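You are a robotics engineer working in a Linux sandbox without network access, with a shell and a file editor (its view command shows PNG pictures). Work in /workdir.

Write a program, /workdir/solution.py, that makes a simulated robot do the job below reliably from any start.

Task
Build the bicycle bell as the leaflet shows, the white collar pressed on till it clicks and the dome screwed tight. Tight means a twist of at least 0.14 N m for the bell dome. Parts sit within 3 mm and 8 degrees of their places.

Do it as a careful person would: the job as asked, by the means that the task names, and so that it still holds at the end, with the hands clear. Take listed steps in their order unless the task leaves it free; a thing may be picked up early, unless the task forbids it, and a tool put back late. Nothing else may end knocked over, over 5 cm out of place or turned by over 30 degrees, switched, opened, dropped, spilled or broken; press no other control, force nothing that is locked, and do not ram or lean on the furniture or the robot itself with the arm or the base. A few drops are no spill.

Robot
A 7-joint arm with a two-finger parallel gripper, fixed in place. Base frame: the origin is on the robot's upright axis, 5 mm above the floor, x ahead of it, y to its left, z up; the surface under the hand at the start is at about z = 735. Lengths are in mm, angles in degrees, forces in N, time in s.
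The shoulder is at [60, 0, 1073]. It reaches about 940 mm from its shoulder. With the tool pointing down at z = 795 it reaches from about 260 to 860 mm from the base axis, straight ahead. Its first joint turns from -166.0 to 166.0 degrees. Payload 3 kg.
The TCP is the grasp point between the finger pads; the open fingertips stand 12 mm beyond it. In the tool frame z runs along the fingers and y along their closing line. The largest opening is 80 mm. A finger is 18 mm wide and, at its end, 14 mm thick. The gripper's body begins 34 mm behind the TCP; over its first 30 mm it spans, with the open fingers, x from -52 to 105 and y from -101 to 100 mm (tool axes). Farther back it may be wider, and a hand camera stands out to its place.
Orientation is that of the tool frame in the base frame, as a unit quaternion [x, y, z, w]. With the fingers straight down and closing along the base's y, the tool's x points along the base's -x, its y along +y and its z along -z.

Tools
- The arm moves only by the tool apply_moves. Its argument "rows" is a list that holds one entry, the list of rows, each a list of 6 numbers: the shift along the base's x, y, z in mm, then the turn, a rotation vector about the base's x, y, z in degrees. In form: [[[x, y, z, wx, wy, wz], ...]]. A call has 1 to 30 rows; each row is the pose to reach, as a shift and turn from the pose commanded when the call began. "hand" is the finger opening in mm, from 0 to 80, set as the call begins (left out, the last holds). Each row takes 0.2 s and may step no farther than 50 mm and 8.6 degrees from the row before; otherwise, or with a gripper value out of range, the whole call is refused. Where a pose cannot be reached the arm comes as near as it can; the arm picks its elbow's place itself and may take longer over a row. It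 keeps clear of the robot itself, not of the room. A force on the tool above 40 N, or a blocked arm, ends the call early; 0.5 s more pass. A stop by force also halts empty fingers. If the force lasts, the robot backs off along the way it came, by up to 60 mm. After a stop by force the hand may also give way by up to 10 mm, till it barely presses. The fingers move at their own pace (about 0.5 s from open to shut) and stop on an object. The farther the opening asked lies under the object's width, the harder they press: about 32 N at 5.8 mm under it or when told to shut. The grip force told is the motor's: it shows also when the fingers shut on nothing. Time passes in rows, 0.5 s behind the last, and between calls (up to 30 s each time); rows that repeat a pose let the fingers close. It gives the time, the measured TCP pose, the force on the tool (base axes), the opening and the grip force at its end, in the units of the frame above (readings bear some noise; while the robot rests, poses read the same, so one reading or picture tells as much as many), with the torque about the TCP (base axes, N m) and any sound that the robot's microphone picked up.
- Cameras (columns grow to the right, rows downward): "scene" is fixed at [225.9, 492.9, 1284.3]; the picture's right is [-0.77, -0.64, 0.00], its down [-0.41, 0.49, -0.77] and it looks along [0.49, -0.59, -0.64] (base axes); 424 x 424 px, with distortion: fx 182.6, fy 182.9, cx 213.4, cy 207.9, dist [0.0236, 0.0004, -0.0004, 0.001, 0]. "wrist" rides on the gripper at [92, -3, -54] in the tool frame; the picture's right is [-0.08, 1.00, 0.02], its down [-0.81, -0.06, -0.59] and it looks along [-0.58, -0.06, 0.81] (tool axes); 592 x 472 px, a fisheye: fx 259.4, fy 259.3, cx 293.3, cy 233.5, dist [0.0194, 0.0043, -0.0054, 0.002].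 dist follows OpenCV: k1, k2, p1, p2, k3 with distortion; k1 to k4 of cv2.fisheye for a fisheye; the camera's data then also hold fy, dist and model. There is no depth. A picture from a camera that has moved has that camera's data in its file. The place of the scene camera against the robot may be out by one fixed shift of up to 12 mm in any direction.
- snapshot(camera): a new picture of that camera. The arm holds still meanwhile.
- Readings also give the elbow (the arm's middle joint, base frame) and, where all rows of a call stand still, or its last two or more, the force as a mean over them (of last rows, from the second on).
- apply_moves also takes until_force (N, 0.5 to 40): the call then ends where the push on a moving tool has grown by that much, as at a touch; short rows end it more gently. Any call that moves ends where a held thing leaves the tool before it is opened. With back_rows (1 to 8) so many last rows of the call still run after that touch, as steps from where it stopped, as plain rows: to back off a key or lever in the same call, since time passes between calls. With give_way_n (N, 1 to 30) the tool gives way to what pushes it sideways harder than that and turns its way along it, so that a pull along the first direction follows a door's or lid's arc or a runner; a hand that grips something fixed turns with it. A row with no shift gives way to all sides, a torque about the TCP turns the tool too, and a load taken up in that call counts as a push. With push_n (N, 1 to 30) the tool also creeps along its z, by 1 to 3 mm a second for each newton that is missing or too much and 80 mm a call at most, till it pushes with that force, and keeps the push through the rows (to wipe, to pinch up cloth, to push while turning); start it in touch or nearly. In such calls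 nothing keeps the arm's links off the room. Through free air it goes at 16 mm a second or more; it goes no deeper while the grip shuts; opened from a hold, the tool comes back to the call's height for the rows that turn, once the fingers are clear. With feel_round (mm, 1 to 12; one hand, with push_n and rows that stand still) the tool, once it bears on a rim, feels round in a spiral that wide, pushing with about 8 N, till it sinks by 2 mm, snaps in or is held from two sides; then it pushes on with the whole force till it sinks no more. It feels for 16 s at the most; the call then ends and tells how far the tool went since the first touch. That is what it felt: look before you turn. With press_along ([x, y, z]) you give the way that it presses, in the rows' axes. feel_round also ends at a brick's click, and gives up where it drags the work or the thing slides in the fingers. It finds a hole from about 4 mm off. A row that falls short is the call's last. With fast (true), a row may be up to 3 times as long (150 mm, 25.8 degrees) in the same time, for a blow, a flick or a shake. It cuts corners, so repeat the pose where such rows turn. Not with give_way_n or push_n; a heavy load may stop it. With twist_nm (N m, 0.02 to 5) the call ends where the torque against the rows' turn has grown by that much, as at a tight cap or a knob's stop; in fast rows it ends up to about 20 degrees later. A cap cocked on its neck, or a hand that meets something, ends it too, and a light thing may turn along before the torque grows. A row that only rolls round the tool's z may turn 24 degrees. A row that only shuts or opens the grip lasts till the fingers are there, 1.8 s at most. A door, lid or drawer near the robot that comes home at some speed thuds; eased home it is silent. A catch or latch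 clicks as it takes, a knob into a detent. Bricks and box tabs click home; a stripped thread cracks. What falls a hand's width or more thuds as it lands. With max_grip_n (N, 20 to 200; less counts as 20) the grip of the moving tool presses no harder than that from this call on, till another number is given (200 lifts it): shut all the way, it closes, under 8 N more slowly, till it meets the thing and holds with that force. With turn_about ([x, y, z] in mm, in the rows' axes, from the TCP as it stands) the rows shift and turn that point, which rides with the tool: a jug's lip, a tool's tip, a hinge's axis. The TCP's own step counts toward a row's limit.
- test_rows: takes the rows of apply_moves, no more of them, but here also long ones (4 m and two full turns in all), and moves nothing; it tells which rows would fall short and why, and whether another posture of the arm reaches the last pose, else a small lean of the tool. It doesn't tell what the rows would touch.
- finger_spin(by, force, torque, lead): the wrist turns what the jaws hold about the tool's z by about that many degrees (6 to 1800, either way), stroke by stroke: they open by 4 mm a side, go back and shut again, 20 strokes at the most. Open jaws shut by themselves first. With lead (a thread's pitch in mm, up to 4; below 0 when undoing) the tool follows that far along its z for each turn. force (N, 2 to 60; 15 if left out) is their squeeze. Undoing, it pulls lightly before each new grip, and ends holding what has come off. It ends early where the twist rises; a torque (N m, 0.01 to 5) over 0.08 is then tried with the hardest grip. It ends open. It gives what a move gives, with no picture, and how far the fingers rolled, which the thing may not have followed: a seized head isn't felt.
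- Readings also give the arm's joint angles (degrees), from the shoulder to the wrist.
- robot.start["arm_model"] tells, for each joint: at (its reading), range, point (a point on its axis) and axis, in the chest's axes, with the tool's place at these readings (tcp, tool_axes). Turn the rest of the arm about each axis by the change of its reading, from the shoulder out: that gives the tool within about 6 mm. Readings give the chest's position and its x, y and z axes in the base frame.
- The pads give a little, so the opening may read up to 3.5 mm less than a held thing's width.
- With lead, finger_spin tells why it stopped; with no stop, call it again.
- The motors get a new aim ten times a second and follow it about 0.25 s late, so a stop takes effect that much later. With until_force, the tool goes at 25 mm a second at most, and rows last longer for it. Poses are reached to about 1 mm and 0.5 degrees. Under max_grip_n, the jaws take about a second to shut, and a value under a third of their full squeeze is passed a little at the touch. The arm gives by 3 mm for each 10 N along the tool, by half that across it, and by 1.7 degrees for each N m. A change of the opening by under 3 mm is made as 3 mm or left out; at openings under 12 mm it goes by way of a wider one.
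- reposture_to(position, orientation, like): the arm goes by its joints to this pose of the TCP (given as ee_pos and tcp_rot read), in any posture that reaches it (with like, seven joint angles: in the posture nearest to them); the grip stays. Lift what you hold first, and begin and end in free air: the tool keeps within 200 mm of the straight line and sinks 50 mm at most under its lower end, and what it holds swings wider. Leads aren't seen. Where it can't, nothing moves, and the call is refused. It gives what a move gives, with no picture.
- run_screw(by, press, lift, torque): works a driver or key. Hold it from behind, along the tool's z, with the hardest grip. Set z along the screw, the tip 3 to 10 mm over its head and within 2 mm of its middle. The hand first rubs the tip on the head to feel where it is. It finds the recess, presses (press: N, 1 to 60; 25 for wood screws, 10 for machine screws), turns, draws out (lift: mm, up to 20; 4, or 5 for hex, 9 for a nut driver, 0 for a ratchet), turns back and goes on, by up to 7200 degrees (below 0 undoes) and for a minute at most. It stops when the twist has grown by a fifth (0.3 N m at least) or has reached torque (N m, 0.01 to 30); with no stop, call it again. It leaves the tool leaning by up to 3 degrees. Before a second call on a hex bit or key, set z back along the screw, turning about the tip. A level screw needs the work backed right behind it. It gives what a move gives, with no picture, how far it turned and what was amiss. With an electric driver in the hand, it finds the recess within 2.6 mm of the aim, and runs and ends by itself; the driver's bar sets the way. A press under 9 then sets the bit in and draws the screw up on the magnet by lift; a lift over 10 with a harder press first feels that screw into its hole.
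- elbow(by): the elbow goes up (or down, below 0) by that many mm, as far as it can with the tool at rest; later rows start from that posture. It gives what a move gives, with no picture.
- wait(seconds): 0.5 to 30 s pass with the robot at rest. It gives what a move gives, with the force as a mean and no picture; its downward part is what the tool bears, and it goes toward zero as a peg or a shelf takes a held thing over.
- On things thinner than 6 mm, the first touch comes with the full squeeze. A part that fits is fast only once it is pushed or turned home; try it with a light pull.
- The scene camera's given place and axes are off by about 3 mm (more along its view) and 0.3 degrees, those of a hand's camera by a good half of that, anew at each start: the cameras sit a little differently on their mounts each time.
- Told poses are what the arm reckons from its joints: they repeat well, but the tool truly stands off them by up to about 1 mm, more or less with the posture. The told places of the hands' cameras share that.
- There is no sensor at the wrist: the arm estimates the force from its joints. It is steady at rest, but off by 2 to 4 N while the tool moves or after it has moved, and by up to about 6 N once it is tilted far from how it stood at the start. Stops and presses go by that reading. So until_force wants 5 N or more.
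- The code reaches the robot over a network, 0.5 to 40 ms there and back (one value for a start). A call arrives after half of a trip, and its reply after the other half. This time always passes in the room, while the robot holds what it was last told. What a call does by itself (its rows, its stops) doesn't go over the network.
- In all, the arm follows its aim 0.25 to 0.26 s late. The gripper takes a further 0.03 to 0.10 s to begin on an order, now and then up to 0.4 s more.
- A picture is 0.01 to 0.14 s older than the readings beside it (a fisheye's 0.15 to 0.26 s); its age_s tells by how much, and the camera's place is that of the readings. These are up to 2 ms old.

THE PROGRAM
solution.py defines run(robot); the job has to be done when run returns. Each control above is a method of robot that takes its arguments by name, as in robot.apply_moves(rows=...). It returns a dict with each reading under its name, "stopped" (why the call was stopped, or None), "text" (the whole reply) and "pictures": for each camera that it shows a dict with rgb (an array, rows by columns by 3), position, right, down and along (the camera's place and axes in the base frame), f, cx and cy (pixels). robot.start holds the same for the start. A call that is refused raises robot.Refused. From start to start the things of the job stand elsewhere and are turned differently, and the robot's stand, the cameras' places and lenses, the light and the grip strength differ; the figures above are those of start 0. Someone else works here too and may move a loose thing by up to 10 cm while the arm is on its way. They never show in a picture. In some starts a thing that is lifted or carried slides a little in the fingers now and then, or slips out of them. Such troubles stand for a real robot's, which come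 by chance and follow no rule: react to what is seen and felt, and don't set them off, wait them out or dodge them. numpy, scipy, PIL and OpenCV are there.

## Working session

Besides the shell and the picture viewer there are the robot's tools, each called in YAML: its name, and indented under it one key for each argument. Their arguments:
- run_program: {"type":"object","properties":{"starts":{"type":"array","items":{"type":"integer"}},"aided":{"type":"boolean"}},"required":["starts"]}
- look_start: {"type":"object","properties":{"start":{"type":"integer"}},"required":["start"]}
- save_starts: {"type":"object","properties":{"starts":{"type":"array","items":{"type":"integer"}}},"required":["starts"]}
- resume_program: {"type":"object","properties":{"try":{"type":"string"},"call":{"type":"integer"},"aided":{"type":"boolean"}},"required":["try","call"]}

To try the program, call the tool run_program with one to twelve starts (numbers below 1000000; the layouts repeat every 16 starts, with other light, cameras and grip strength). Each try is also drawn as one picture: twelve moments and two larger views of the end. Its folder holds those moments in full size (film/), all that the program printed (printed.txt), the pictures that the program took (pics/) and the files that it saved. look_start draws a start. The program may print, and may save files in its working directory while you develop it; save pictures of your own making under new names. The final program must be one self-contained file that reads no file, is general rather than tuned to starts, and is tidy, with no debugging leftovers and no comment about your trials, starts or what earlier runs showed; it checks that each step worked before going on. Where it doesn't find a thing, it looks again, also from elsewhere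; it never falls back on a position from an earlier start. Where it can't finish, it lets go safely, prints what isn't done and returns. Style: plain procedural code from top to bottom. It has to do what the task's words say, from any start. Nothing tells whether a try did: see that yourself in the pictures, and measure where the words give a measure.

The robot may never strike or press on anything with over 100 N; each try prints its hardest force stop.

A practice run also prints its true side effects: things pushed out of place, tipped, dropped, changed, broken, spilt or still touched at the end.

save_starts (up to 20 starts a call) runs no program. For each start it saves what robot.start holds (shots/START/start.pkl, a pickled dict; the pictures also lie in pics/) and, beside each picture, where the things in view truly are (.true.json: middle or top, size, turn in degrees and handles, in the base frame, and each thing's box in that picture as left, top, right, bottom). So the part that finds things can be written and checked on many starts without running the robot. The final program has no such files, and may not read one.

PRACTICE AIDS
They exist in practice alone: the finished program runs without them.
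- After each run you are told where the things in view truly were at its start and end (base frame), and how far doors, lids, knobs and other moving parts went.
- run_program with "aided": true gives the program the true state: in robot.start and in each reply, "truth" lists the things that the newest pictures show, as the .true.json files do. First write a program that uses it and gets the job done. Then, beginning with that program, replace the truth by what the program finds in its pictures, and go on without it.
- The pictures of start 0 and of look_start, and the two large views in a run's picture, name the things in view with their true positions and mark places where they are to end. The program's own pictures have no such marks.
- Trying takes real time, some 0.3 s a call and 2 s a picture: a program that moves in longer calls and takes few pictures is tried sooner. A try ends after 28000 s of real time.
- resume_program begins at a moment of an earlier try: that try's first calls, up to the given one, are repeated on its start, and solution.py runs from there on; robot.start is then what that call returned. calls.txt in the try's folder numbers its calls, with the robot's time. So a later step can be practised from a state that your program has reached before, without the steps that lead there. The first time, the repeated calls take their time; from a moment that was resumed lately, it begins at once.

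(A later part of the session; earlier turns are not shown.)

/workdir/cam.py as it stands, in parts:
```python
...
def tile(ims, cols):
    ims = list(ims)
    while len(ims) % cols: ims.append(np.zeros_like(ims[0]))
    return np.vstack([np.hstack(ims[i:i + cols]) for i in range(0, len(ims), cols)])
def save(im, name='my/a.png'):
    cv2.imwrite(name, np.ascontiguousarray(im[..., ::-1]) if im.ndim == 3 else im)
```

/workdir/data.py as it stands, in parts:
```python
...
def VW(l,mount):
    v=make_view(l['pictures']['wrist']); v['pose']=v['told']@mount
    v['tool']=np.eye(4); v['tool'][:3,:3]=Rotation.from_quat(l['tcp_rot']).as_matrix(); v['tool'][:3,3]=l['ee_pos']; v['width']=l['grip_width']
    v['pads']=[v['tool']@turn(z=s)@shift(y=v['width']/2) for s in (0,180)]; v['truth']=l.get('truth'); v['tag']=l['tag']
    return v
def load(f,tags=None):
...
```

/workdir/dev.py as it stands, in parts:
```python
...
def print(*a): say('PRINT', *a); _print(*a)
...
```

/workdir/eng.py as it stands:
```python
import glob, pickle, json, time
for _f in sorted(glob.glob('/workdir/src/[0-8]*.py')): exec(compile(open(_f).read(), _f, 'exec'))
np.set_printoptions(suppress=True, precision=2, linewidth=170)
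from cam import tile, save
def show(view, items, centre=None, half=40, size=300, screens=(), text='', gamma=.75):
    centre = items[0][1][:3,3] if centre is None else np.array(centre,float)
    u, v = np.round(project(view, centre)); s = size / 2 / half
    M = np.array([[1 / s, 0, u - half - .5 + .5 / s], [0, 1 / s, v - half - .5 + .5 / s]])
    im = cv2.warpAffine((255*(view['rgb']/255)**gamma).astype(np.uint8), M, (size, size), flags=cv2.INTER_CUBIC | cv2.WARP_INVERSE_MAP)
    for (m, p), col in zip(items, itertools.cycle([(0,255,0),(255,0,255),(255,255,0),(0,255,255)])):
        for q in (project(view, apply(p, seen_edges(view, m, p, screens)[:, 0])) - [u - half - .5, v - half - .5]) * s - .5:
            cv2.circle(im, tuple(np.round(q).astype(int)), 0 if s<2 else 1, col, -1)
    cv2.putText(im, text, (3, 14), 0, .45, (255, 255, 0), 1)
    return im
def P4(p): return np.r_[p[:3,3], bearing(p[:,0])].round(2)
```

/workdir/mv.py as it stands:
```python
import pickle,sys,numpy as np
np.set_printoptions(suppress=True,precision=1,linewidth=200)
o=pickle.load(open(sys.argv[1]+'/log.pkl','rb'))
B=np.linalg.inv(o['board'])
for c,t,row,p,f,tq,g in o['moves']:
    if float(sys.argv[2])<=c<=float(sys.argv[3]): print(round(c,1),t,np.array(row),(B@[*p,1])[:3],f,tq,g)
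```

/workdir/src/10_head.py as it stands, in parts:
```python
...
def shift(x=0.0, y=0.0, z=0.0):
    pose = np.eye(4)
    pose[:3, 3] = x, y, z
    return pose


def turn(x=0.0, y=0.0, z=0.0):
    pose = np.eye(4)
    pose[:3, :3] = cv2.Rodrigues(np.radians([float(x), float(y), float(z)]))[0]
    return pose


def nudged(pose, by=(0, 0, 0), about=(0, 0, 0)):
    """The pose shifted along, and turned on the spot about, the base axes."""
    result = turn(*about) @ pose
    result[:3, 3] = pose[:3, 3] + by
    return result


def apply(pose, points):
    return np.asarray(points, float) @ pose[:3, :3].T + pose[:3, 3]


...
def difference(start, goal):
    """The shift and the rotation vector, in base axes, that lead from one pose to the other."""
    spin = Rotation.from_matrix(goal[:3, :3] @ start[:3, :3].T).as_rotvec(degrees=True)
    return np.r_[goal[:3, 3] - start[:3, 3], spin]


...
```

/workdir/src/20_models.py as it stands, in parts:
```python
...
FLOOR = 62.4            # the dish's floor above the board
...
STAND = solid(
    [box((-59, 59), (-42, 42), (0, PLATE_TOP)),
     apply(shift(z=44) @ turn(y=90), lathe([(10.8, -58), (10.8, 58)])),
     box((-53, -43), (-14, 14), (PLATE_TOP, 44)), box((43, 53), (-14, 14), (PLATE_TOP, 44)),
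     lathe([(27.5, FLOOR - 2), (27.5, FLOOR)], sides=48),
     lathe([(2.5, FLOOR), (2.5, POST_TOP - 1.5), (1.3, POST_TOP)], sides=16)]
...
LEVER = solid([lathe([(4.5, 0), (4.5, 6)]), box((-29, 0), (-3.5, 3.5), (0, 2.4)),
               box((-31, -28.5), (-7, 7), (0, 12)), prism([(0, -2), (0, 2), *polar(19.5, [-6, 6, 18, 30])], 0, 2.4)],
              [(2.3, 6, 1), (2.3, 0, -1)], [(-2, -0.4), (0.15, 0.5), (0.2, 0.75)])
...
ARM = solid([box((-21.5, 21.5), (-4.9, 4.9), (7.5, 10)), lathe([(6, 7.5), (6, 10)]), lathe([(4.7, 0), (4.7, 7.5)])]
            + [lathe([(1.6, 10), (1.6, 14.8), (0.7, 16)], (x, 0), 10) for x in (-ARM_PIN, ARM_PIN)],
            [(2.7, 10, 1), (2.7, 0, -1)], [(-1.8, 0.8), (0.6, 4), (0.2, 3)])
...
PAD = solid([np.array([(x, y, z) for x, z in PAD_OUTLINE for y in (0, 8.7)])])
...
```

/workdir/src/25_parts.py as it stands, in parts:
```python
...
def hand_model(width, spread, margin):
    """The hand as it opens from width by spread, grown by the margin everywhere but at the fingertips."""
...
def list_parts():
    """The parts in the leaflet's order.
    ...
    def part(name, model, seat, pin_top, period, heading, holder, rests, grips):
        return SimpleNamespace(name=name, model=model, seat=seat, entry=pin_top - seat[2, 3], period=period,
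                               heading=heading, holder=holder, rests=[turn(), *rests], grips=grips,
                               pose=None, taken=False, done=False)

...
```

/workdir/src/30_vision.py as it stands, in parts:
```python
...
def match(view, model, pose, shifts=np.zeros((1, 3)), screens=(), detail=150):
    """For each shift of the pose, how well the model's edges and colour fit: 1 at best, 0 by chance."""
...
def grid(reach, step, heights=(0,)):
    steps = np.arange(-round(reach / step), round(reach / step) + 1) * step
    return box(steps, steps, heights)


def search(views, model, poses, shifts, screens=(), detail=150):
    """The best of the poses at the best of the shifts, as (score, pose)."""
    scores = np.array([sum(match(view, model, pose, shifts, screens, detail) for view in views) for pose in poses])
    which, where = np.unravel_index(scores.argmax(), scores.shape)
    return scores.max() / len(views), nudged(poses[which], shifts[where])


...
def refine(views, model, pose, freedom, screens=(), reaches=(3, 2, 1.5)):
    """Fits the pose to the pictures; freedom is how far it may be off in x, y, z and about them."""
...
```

```bash
cd /workdir && cat runs/022_start6/log.txt | grep -v " stand 0" | cut -c1-200 | head -60; echo ======; grep -E "PRINT|seat" runs/022_start7/log.txt | cut -c1-200
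```

```text
  38.0  sightings lever [[-156, -81, 8], [-32, 15, 26], [-397, -27, -12]]
  38.0  sightings dome [[205, 88, 0]]
  55.6 inspect lever 0.60 [-156.1, -79.2, 8.3, -104.6, 0.0] #9 [([-153.0, -72.7, 13.7], -166, 0)]
  55.6  plan_pick [-155.1, -75.3, 22.3] head 75 lean 0 ((-4, 4.2, 1, 9, 2.2), 18) 
  66.3  pregrasp 0.62 [-0.5  0.   0. ]
  73.2  grip 8.4 [3.9, -0.0, 14.1, -0.2, 179.7]
  85.0  hold 0.45 0.45 [3.9, -0.0, 14.1, -0.2, 179.7] ('[-15.0, 1.2, 76.5] head -119 lean 0', 2.0)
  92.7  lower left 4.1 [-0.6, 0.0, 3.5] place lever
 103.1  lower left 3.9 [-3.0, 0.7, 2.2] place lever
 111.0  lower left 4.5 [-1.0, 0.3, 3.5] place lever
 126.7  lower left 4.6 [-0.7, -1.2, 1.4] place lever
 138.5  lower left 4.5 [-1.0, -1.2, 3.3] place lever
 151.2  lower left 2.9 [-2.9, 0.2, 2.8] place lever
 160.3  lower left 4.5 [-1.6, -1.0, 3.0] place lever
 168.2  lower left 4.5 [-1.6, -1.6, 3.1] place lever
 176.9  lower left 4.4 [-1.2, -0.1, 3.2] place lever
 190.0  lower left 4.6 [-1.0, 0.3, 0.8] place lever
 204.4  lower left 4.5 [-0.4, -0.1, 3.6] place lever
 218.8  lower left 4.4 [-0.7, -1.0, 1.3] place lever
 229.3  lower left 4.4 [-1.6, -0.7, 3.8] place lever
 230.2 PRINT lever: it didn't go onto its pin
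 230.2  plan_set_down [90.0, -97.0, 14.9] head 90 lean 0 [90.0, -100.9, 0.8, -89.8, 0.2]
 255.8 seat lever 0.00 (inf, inf) #12 [([92.7, -94.4, 5.7], -156, 0)]
 279.0 inspect lever 0.56 [89.6, -101.0, 0.0, -95.4, 0.0] #15 [([92.7, -94.4, 5.7], -156, 0)]
 279.0  plan_pick [89.9, -97.0, 14.0] head 85 lean 0 ((-4, 4.2, 1, 9, 2.2), 18) 
 290.0  pregrasp 0.57 [0.5 0.  0. ]
 298.1  grip 8.4 [3.6, 0.0, 13.7, 0.0, 179.6]
 303.0 STOPPED stopped in row 10: the held thing left the tool; the commanded pose is place lever at [54.4, -63.6, 116.5]
 305.3 PRINT lever: it left the fingers
 310.1 seat lever 0.00 (inf, inf) #17 [([96.7, -69.7, 5.7], -74, 0)]
 314.0  sightings lever [[103, -74, 0], [102, -73, 0], [-162, -76, 4]]
 341.1 inspect lever 0.67 [103.5, -72.3, 0.0, -10.7, 0.0] #21 [([96.7, -69.7, 5.7], -74, 0)]
 341.1  plan_pick [97.9, -71.2, 12.8] head 79 lean 0 ((-5.7, 2, 0, 50.5, 4), 59.5) 
 352.3  pregrasp 0.68 [0. 0. 0.]
 358.2  grip 48.3 [-0.1, -5.7, 13.2, -89.9, 179.9]
 359.3 PRINT lever: it has to be put down and taken another way
 359.3  plan_set_down [90.0, -97.0, 14.0] head 90 lean 0 [95.7, -96.9, 0.9, -0.1, 0.1]
 380.4 seat lever 0.01 (inf, inf) #23 [([89.3, -95.8, 5.7], -63, 0)]
 405.9 inspect lever 0.67 [95.9, -97.1, 0.0, -1.0, 0.0] #26 [([89.3, -95.8, 5.7], -63, 0)]
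 405.9  plan_pick [91.9, -97.0, 14.0] head -1 lean 0 ((-4, 4.2, 1, 9, 2.2), 18) 
 423.2  pregrasp 0.63 [-0.5 -0.5  0. ]
 436.5  grip 8.4 [-3.3, -0.0, 14.1, -179.7, 179.7]
 443.7  hold 0.28 0.31 [-3.3, -0.0, 14.1, -179.7, 179.7] ('[-14.8, 1.9, 76.5] head 61 lean -0', 2.0)
 454.3  lower left 2.4 [-3.9, 0.7, 2.5] place lever
 460.1 seat lever 0.49 [-0.76  0.2 ] #29 [([-17.7, -0.4, 67.7], 0, 0)]
 479.9 inspect gear 0.95 [-105.0, 50.8, 9.1, 78.4, 0.0] #31 [([-105.4, 50.2, 11.7], -179, 0)]
 479.9  plan_pick [-105.0, 50.8, 22.9] head 108 lean 0 ((0, 4.6, 1, 19.5, 2.8), 28.5) 
 488.0  pregrasp 0.82 [0. 0. 0.]
 495.4  grip 17.1 [0.1, -0.0, 14.3, -149.7, 179.6]
 501.6  hold 0.72 0.72 [0.1, -0.0, 14.3, -149.7, 179.6] ('[-0.0, 24.8, 76.7] head 90 lean -0', 2.0)
 515.0 seat gear 0.58 [0.38 0.  ] #34 [([-0.4, 24.6, 64.7], 162, 0)]
 533.2 inspect striker arm 0.79 [-167.9, 50.6, 9.1, 80.0, 0.0] #36 [([-167.5, 50.7, 16.7], -100, 0)]
 533.2  plan_pick [-168.0, 50.6, 25.7] head 170 lean 7 ((0, 9, 0, 43, 4.5), 52) 
 540.3  pregrasp 0.61 [0.  0.5 0. ]
 552.3  grip 42.2 [2.1, -0.1, 16.6, -90.2, 172.8]
 560.4  hold 0.51 0.51 [2.1, -0.1, 16.6, -90.2, 172.8] ('[-0.2, 10.9, 79.1] head 90 lean 7', 0.0)
 586.7  lower left 0.8 [-0.7, -1.5, 1.5] place striker arm
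 591.9 seat striker arm 0.56 [-1.11  0.27] #39 [([-0.2, 10.3, 69.7], 179, 0)]
 605.2 inspect left ring 0.75 [163.3, -54.1, 10.1, 78.4, 0.0] #41 [([107.2, -53.5, 11.7], 169, 0), ([163.0, -54.7, 11.7], 161, 0)]
 605.2  plan_pick [163.3, -54.1, 20.1] head 168 lean 0 ((0, 2, 1, 13, 4), 22) 
======
 101.9 seat lever 0.53 [-2.39 -6.33] #12 [([-18.4, -1.1, 68.0], -5, 0)]
 119.2 seat lever 0.51 [-0.6   0.18] #13 [([-17.4, -1.0, 68.0], -1, 0)]
 172.4 seat gear 0.65 [0.12 0.  ] #18 [([0.3, 24.8, 65.0], -26, 0)]
 246.1 seat striker arm 0.53 [-0.99 -0.17] #23 [([-0.4, 10.7, 70.0], 179, 0)]
 313.3 seat left ring 0.57 [0.17 0.  ] #28 [([107.2, -54.5, 12.0], -16, 0), ([-17.5, 11.1, 74.0], -165, 2)]
 315.6 seat striker arm 0.55 [-1.24  0.23] #29 [([-0.4, 10.7, 70.0], 179, 2)]
 376.9 seat right ring 0.50 [-1.12  0.  ] #34 [([15.7, 10.2, 74.0], -12, 0), ([-17.5, 11.1, 74.0], -165, 0)]
 441.4 seat collar 0.84 [0.77 0.  ] #39 [([-0.4, 10.7, 77.0], 91, 0)]
 481.2 seat striker arm 0.24 (inf, inf) #41 [([-0.4, 10.7, 70.0], 179, 0)]
 481.2 PRINT striker arm: it isn't straight
 484.1 seat striker arm 0.35 [-0.45 -1.8 ] #42 [([-0.4, 10.7, 70.0], 179, 0)]
 487.0 seat lever 0.45 [-0.94 -0.74] #43 [([-17.4, -1.0, 68.0], -1, 0)]
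 558.8 seat dome 0.88 [-1.19  0.  ] #49 [([-0.4, 10.7, 81.0], -140, 0)]
```

```bash
cd /workdir && python3 mv.py runs/022_start3 398 423 | cut -c1-150; echo; python3 mv.py runs/022_start3 445 454| cut -c1-150; echo; python3 mv.py runs/022_start3 648 668| cut -c1-150
```

```text
398.6 pick collar [-0.3 -0.4  0.   0.  -0.1 -0.1] [100.5  50.2  25.6] [0.4, -0.8, 1.5] [0.17, 0.06, -0.01] 20.8
399.5 pick collar [ 0.   0.  -1.1  0.   0.   0. ] [100.6  50.2  24.5] [-0.3, -0.6, 1.8] [0.13, -0.13, -0.04] 20.8
400.4 pick collar [ 0.   0.  -1.1  0.   0.   0. ] [100.4  50.3  23.4] [-0.4, -1.1, 0.8] [0.17, -0.09, -0.05] 20.8
401.4 pick collar [ 0.   0.  -0.7  0.   0.   0. ] [100.6  50.3  22.3] [0.0, 0.0, 1.6] [0.21, 0.0, -0.12] 20.8
403.7 pick collar [0. 0. 0. 0. 0. 0.] [100.6  50.3  22.4] [-0.1, 0.0, 1.6] [0.2, -0.01, -0.12] 11.2
404.9 pick collar [ 0.  0. 10.  0.  0.  0.] [100.5  49.9  32. ] [-0.5, 0.3, 0.3] [0.09, -0.01, -0.28] 11.2
406.6 place collar [ 0.   0.  84.7  0.   0.   0. ] [100.4  49.6 117.2] [-1.4, -1.1, 0.7] [0.16, -0.14, -0.27] 11.2
408.4 place collar [-51.1  94.6  -0.5  -0.   -0.    6.8] [  0.9  10.7 116.8] [-0.3, -0.7, 2.0] [0.21, -0.04, -0.28] 11.2
412.0 place collar [ -0.5   0.3 -15.5   0.1   0.1   0. ] [ -0.5   9.8 101.1] [0.0, -1.4, 1.4] [0.28, 0.06, -0.06] 11.2
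413.4 place collar [ 0.3 -0.7  0.2  0.1  0.1  0. ] [  0.6  10.7 101. ] [0.3, -1.3, 1.0] [0.26, 0.0, -0.02] 11.2
414.7 place collar [-0.5  0.1  0.3  0.1  0.1  0. ] [  1.    9.8 101.6] [0.0, -0.9, 0.8] [0.28, -0.09, -0.05] 11.2
416.0 place collar [ 0.2  0.5 -0.2 -0.2 -0.2 -0.4] [  0.2  10.5 101.6] [-0.5, -1.7, 0.4] [0.4, -0.13, -0.26] 11.2
417.0 place collar [ 0.   0.  -1.1  0.   0.   0. ] [  0.1  10.5 100.7] [0.9, -2.3, 2.4] [0.49, 0.06, -0.09] 11.2
417.9 place collar [ 0.   0.  -1.1  0.   0.   0. ] [ 0.  10.4 99.6] [0.9, -0.2, 1.2] [0.19, 0.09, -0.17] 11.2
418.9 place collar [ 0.   0.  -1.1  0.   0.   0. ] [ 0.  10.6 98.2] [-0.3, -1.6, 1.9] [0.25, -0.07, -0.23] 11.2
419.8 place collar [ 0.   0.  -1.1  0.   0.   0. ] [ 0.1 10.6 97.4] [0.0, -2.6, 2.9] [0.43, 0.02, -0.27] 11.2
420.7 place collar [ 0.   0.  -1.1  0.   0.   0. ] [ 0.1 10.5 97.3] [-0.4, -2.9, 5.2] [0.42, 0.01, -0.27] 11.2
421.7 place collar [ 0.   0.  -1.1  0.   0.   0. ] [ 0.2 10.6 97.3] [-1.0, -3.4, 7.2] [0.41, 0.03, -0.26] 11.2
422.6 place collar [0.  0.  1.8 0.  0.  0. ] [ 0.2 10.2 96.8] [-1.0, -1.9, 1.6] [0.24, -0.22, -0.16] 11.2

446.2 place collar [ 0.4  0.1 -0.2  0.1  0.1  0.1] [  1.5   9.6 101.6] [0.7, -0.8, 1.8] [0.3, 0.06, -0.31] 11.2
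447.1 place collar [ 0.   0.  -1.1  0.   0.   0. ] [  1.5   9.9 100.6] [0.0, 0.9, 0.8] [0.17, -0.01, -0.17] 11.2
448.1 place collar [ 0.   0.  -1.1  0.   0.   0. ] [ 1.4  9.7 99.6] [0.1, -0.9, 0.7] [0.26, -0.01, -0.39] 11.2
449.0 place collar [ 0.   0.  -1.1  0.   0.   0. ] [ 1.5  9.7 98.6] [-1.5, 0.5, 2.3] [0.17, -0.27, -0.15] 11.2
450.0 place collar [ 0.   0.  -1.1  0.   0.   0. ] [ 1.3 10.1 97.9] [-0.9, 1.2, 2.5] [0.13, -0.06, -0.04] 11.2
450.9 place collar [ 0.   0.  -1.1  0.   0.   0. ] [ 0.7 10.5 97.1] [-1.1, 1.6, 4.1] [-0.05, -0.06, 0.0] 11.2
451.9 place collar [ 0.   0.  -1.1  0.   0.   0. ] [ 0.7 10.4 97.1] [-1.0, 3.3, 4.5] [-0.03, -0.05, 0.0] 11.2
452.8 place collar [ 0.   0.  -1.1  0.   0.   0. ] [ 0.7 10.4 97.1] [-1.9, 2.8, 6.3] [-0.03, -0.04, 0.0] 11.2
453.7 place collar [0.  0.  2.7 0.  0.  0. ] [ 0.7 10.5 97.1] [-0.4, 3.8, 2.7] [-0.02, -0.07, 0.0] 11.2

648.0 place collar [-0.1 -0.8 -0.1  0.3 -0.2  0.1] [  0.5  10.5 102.2] [-0.4, -0.6, 1.5] [0.16, -0.24, -0.27] 10.9
649.4 place collar [-0.2  0.4 -0.1 -0.1  0.1  0.1] [  0.1  10.1 102.1] [-1.0, -0.7, 1.0] [0.25, -0.2, -0.27] 10.9
650.3 place collar [ 0.   0.  -1.1  0.   0.   0. ] [  0.1  10.1 100.4] [-1.1, -0.7, 2.2] [0.28, -0.18, -0.18] 10.9
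651.3 place collar [ 0.   0.  -1.1  0.   0.   0. ] [ 0.2  9.9 99.5] [0.1, -1.4, 1.0] [0.47, -0.08, -0.17] 10.9
652.2 place collar [ 0.   0.  -1.1  0.   0.   0. ] [-0.   9.9 98.9] [0.4, -0.1, 1.0] [0.19, -0.08, -0.01] 10.9
653.1 place collar [ 0.   0.  -1.1  0.   0.   0. ] [ 0.2 10.2 97.9] [1.5, -0.3, 3.7] [0.07, 0.07, -0.12] 10.9
654.1 place collar [ 0.   0.  -1.1  0.   0.   0. ] [ 0.3 10.2 95.9] [0.3, -0.2, 0.4] [0.2, -0.01, -0.14] 10.9
655.0 place collar [ 0.   0.  -1.1  0.   0.   0. ] [-0.1 10.2 95.3] [-0.1, -0.4, 0.7] [0.38, 0.0, -0.03] 10.9
656.0 place collar [ 0.   0.  -1.1  0.   0.   0. ] [ 0.2 10.4 94. ] [0.6, 0.9, 0.0] [0.15, 0.11, 0.03] 10.9
656.9 place collar [ 0.   0.  -1.1  0.   0.   0. ] [ 0.  10.3 92.9] [0.2, 0.4, 0.7] [0.09, -0.02, 0.24] 10.9
657.9 place collar [ 0.   0.  -1.1  0.   0.   0. ] [ 0.1 10.3 91.9] [-0.6, 0.4, 0.9] [0.09, -0.22, 0.05] 10.9
658.8 place collar [ 0.   0.  -1.1  0.   0.   0. ] [ 0.1 10.4 91. ] [-1.0, -1.1, 0.2] [0.25, -0.15, 0.0] 10.9
659.7 place collar [ 0.   0.  -1.1  0.   0.   0. ] [ 0.  10.3 89.4] [-1.6, -0.8, 0.2] [0.26, -0.41, -0.04] 10.9
660.7 place collar [ 0.   0.  -1.1  0.   0.   0. ] [-0.1 10.3 88.6] [-0.8, -0.4, 1.7] [0.28, -0.13, -0.05] 10.9
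661.6 place collar [ 0.   0.  -1.1  0.   0.   0. ] [ 0.1 10.1 87.6] [-0.7, -0.7, 1.2] [0.32, -0.12, 0.0] 10.9
662.5 place collar [ 0.   0.  -0.7  0.   0.   0. ] [-0.1 10.4 86.7] [-0.9, 0.1, 1.7] [0.04, -0.1, -0.11] 10.9
663.7 place collar [0. 0. 0. 0. 0. 0.] [-0.1 10.4 86.7] [-1.0, 0.1, 1.7] [0.04, -0.1, -0.11] 16.8
665.0 seat_error collar [ 0.   0.  29.9  0.   0.   0. ] [ -0.4  10.2 116.6] [0.5, 0.0, -0.9] [0.0, -0.02, -0.01] 16.8
```

```bash
cd /workdir && grep " stand 0" runs/022_start6/log.txt | head -8; cat > t20.py <<'E'
from data import *
import sys
def L(run):
    o=pickle.load(open(f'runs/{run}/log.pkl','rb')); return o
def V(o,i):
    v=VW(o['log'][i],o['mount']); v['blue']=o['blue']; return v
if __name__=='__main__':
  ims=[]
  for run in ['022_start6','022_start2','022_start3','022_start7']:
    o=L(run)
    for i,l in enumerate(o['log']):
        if l['tag']=='place lever':
            v=V(o,i); p=v['tool']@l['hold']
            ims.append(show(v,[(LEVER,p)]+[(PAD,q) for q in v['pads']],half=60,size=400,text=run+' #%d'%(i+1),screens=[(PAD,q) for q in v['pads']],gamma=.55))
  save(tile(ims,3))
E
python3 t20.py
```

```text
  85.0  stand 0.35 [0.8, 11.9, 0.0, -0.1, 0.0]
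 255.8  stand 0.54 [-0.3, 10.6, 0.0, -0.2, 0.0]
 310.1  stand 0.52 [0.1, 10.6, 0.0, -0.4, 0.0]
 380.4  stand 0.52 [-0.1, 10.6, 0.0, -0.3, 0.0]
 443.7  stand 0.55 [-0.1, 11.2, 0.0, -0.1, 0.0]
 460.1  stand 0.56 [-0.2, 10.6, 0.0, -0.4, 0.0]
 501.6  stand 0.58 [-0.3, 11.1, 0.0, -0.3, 0.0]
 515.0  stand 0.56 [-0.3, 10.9, 0.0, -0.2, 0.0]
```

View /workdir/my/a.png

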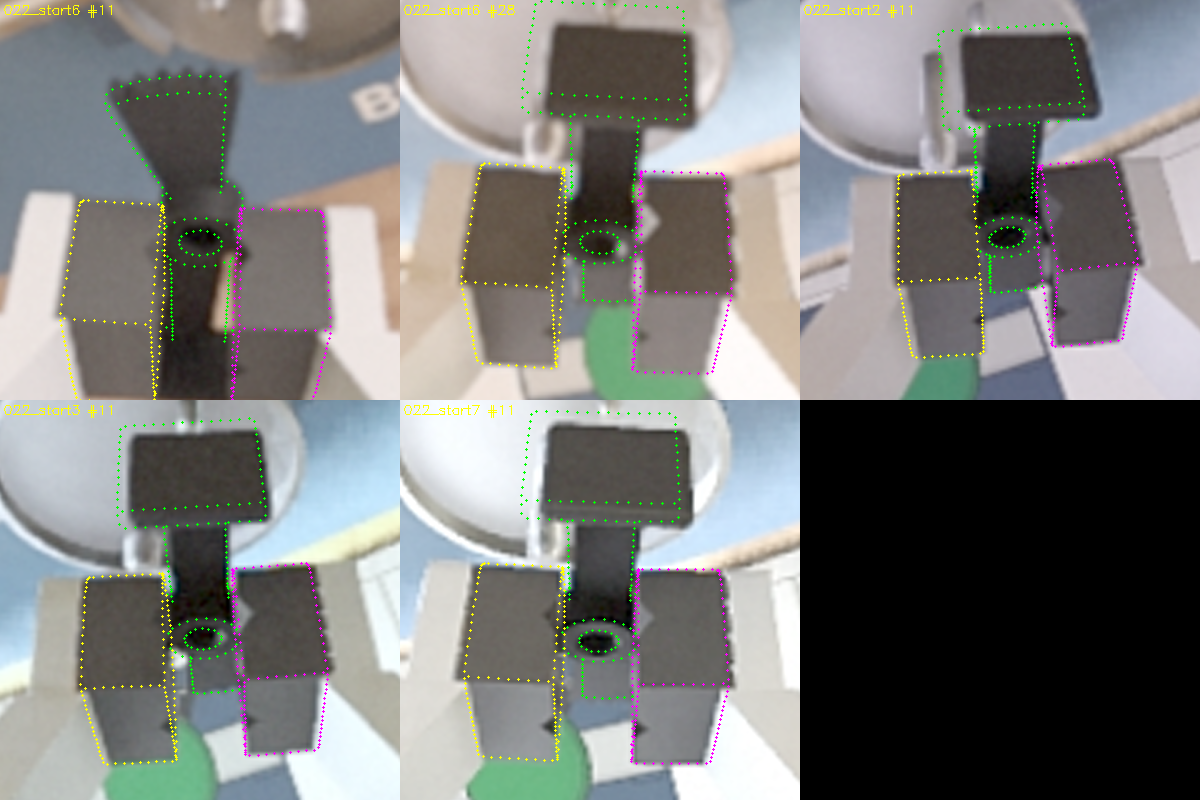

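```bash
cd /workdir && cat > t21.py <<'E'
from t20 import *
ims=[]
for run,i,ref in [('022_start6',10,11),('022_start3',27,26)]:
    o=L(run); v=V(o,i); l=o['log'][i]
    st=o['log'][ref+1]['stand']; bad=o['log'][i+1]['stand']
    ims.append(show(v,[(STAND,st)],centre=apply(st,(0,0,FLOOR)),half=120,size=600,text='other views'))
    ims.append(show(v,[(STAND,bad)],centre=apply(st,(0,0,FLOOR)),half=120,size=600,text='tracked'))
    print(match(v,STAND,st),match(v,STAND,bad))
    for fz in (0,1):
      s,p=refine([v],STAND,st,(1,1,fz,0,0,2),reaches=(3,2,1.5)); print(s,difference(st,p))
save(tile(ims,2))
E
python3 t21.py
```

```text
[0.38] [0.35]
0.38117305003207724 [-0.08  0.01  0.    0.    0.    0.49]
0.42141011853004534 [-0.45  0.08 -0.77  0.    0.    0.33]
[0.5] [0.39]
0.49978191693217305 [-0.24  0.14  0.    0.    0.   -0.11]
0.5106007908413405 [ 0.1   0.17 -0.83  0.    0.    0.04]
```

View /workdir/my/a.png

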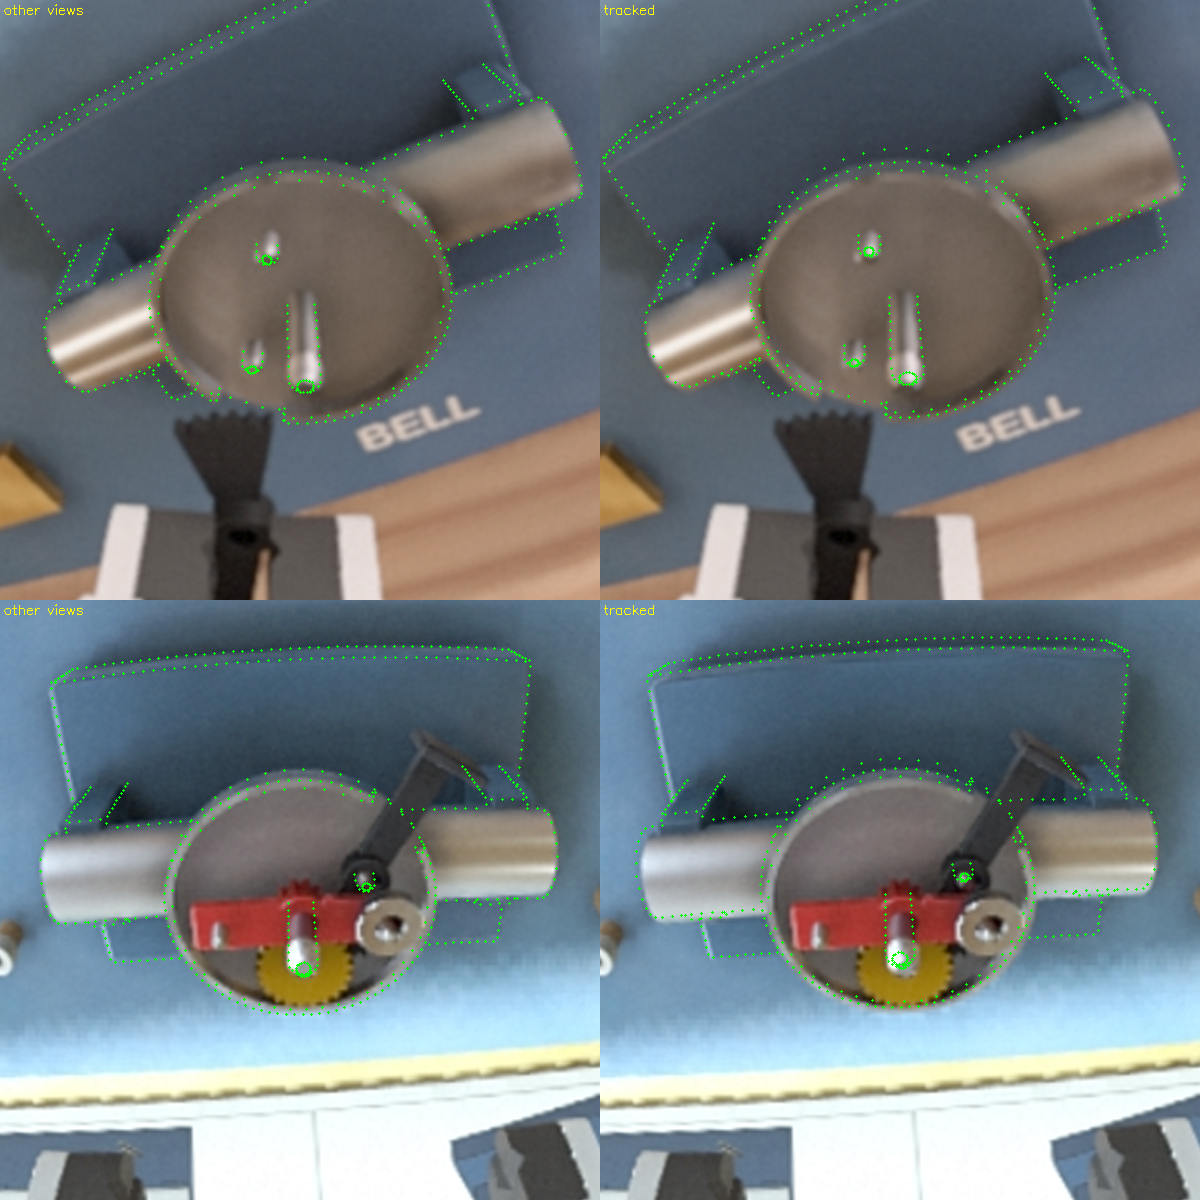

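```bash
cd /workdir && cat > t22.py <<'E'
from t20 import *
res={}
for run in ['022_start6','022_start3','022_start2','022_start7']:
    o=L(run); parts=list_parts()
    idx=[i for i,l in enumerate(o['log']) if l['tag'].split()[0] in('place','seat_error','press','tighten')]
    ref=o['log'][idx[0]]['stand'].copy(); ref[:3,3]=np.median([o['log'][i]['stand'][:3,3] for i in idx],0)
    rng=np.random.default_rng(0)
    for i in idx:
        l=o['log'][i]; v=V(o,i)
        screens=[(p.model,q) for p,q,d in zip(parts,l['poses'],l['done']) if d]
        name=l['tag'].split(' ',1)[1]; part=[p for p in parts if p.name==name][0]
        if l['hold'] is not None: screens+=[(hand_model(round(v['width']),0,0),v['tool']),(part.model,v['tool']@l['hold'])]
        else: screens+=[(part.model,ref@part.seat)]
        st=nudged(ref,[*rng.uniform(-3,3,2),0],[0,0,rng.uniform(-2,2)])
        for key,(step_,det,yaws,zs) in {'old':(.7,150,(-3,0,3),(0,)),'b':(.5,1000,(-3,0,3),(0,)),'c':(.4,1000,(-3,-1.5,0,1.5,3),(0,))}.items():
            t=time.time()
            rough=search([v],STAND,[st@turn(z=y) for y in yaws],grid(5,step_,zs),screens,det)[1]
            s,p=refine([v],STAND,rough,(1,1,0,0,0,2),screens,reaches=(2,1.5))
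            res.setdefault(key,[]).append((s,np.linalg.norm(difference(ref,p)[:2]),time.time()-t))
        s,p=refine([v],STAND,p,(1,1,1,0,0,2),screens,reaches=(2,1.5))
        res.setdefault('z',[]).append((s,np.linalg.norm(difference(ref,p)[:2]),difference(ref,p)[2]))
for k,r in res.items():
    r=np.array(r); print(k,len(r),r.mean(0),r.std(0),np.sort(r[:,1])[-8:],np.sort(r[:,0])[:4])
E
python3 t22.py
```

```text
old 90 [0.53 0.28 0.05] [0.04 0.3  0.  ] [0.55 0.59 0.76 0.85 1.   1.17 1.38 2.05] [0.38 0.43 0.44 0.46]
b 90 [0.53 0.28 0.07] [0.04 0.36 0.  ] [0.49 0.56 0.64 0.66 0.76 1.47 2.01 2.5 ] [0.38 0.38 0.42 0.44]
c 90 [0.53 0.22 0.13] [0.04 0.14 0.01] [0.42 0.43 0.44 0.49 0.51 0.54 0.64 0.71] [0.4  0.43 0.44 0.46]
z 90 [ 0.54  0.28 -0.36] [0.03 0.2  0.24] [0.59 0.64 0.65 0.72 0.74 0.74 0.87 0.91] [0.39 0.44 0.46 0.48]
```

```bash
cd /workdir && cat > t23.py <<'E'
from t20 import *
ims=[]
for run,i in [('022_start2',41),('022_start7',40),('022_start3',45)]:
    o=L(run); v=V(o,i); l=o['log'][i]; parts=list_parts(); st=o['log'][i+1]['stand']
    screens=[(STAND,st)]+[(p.model,q) for p,q,d in zip(parts,l['poses'],l['done']) if d and p.model is not ARM]
    ims.append(show(v,[],centre=apply(st,(0,0,FLOOR+10)),half=65,size=500))
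    ims.append(show(v,[(ARM,st@parts[2].seat@shift(z=-1))],centre=apply(st,(0,0,FLOOR+10)),half=65,size=500,screens=screens))
save(tile(ims[::2]+ims[1::2],3))
E
python3 t23.py
```

```text
(no output)
```

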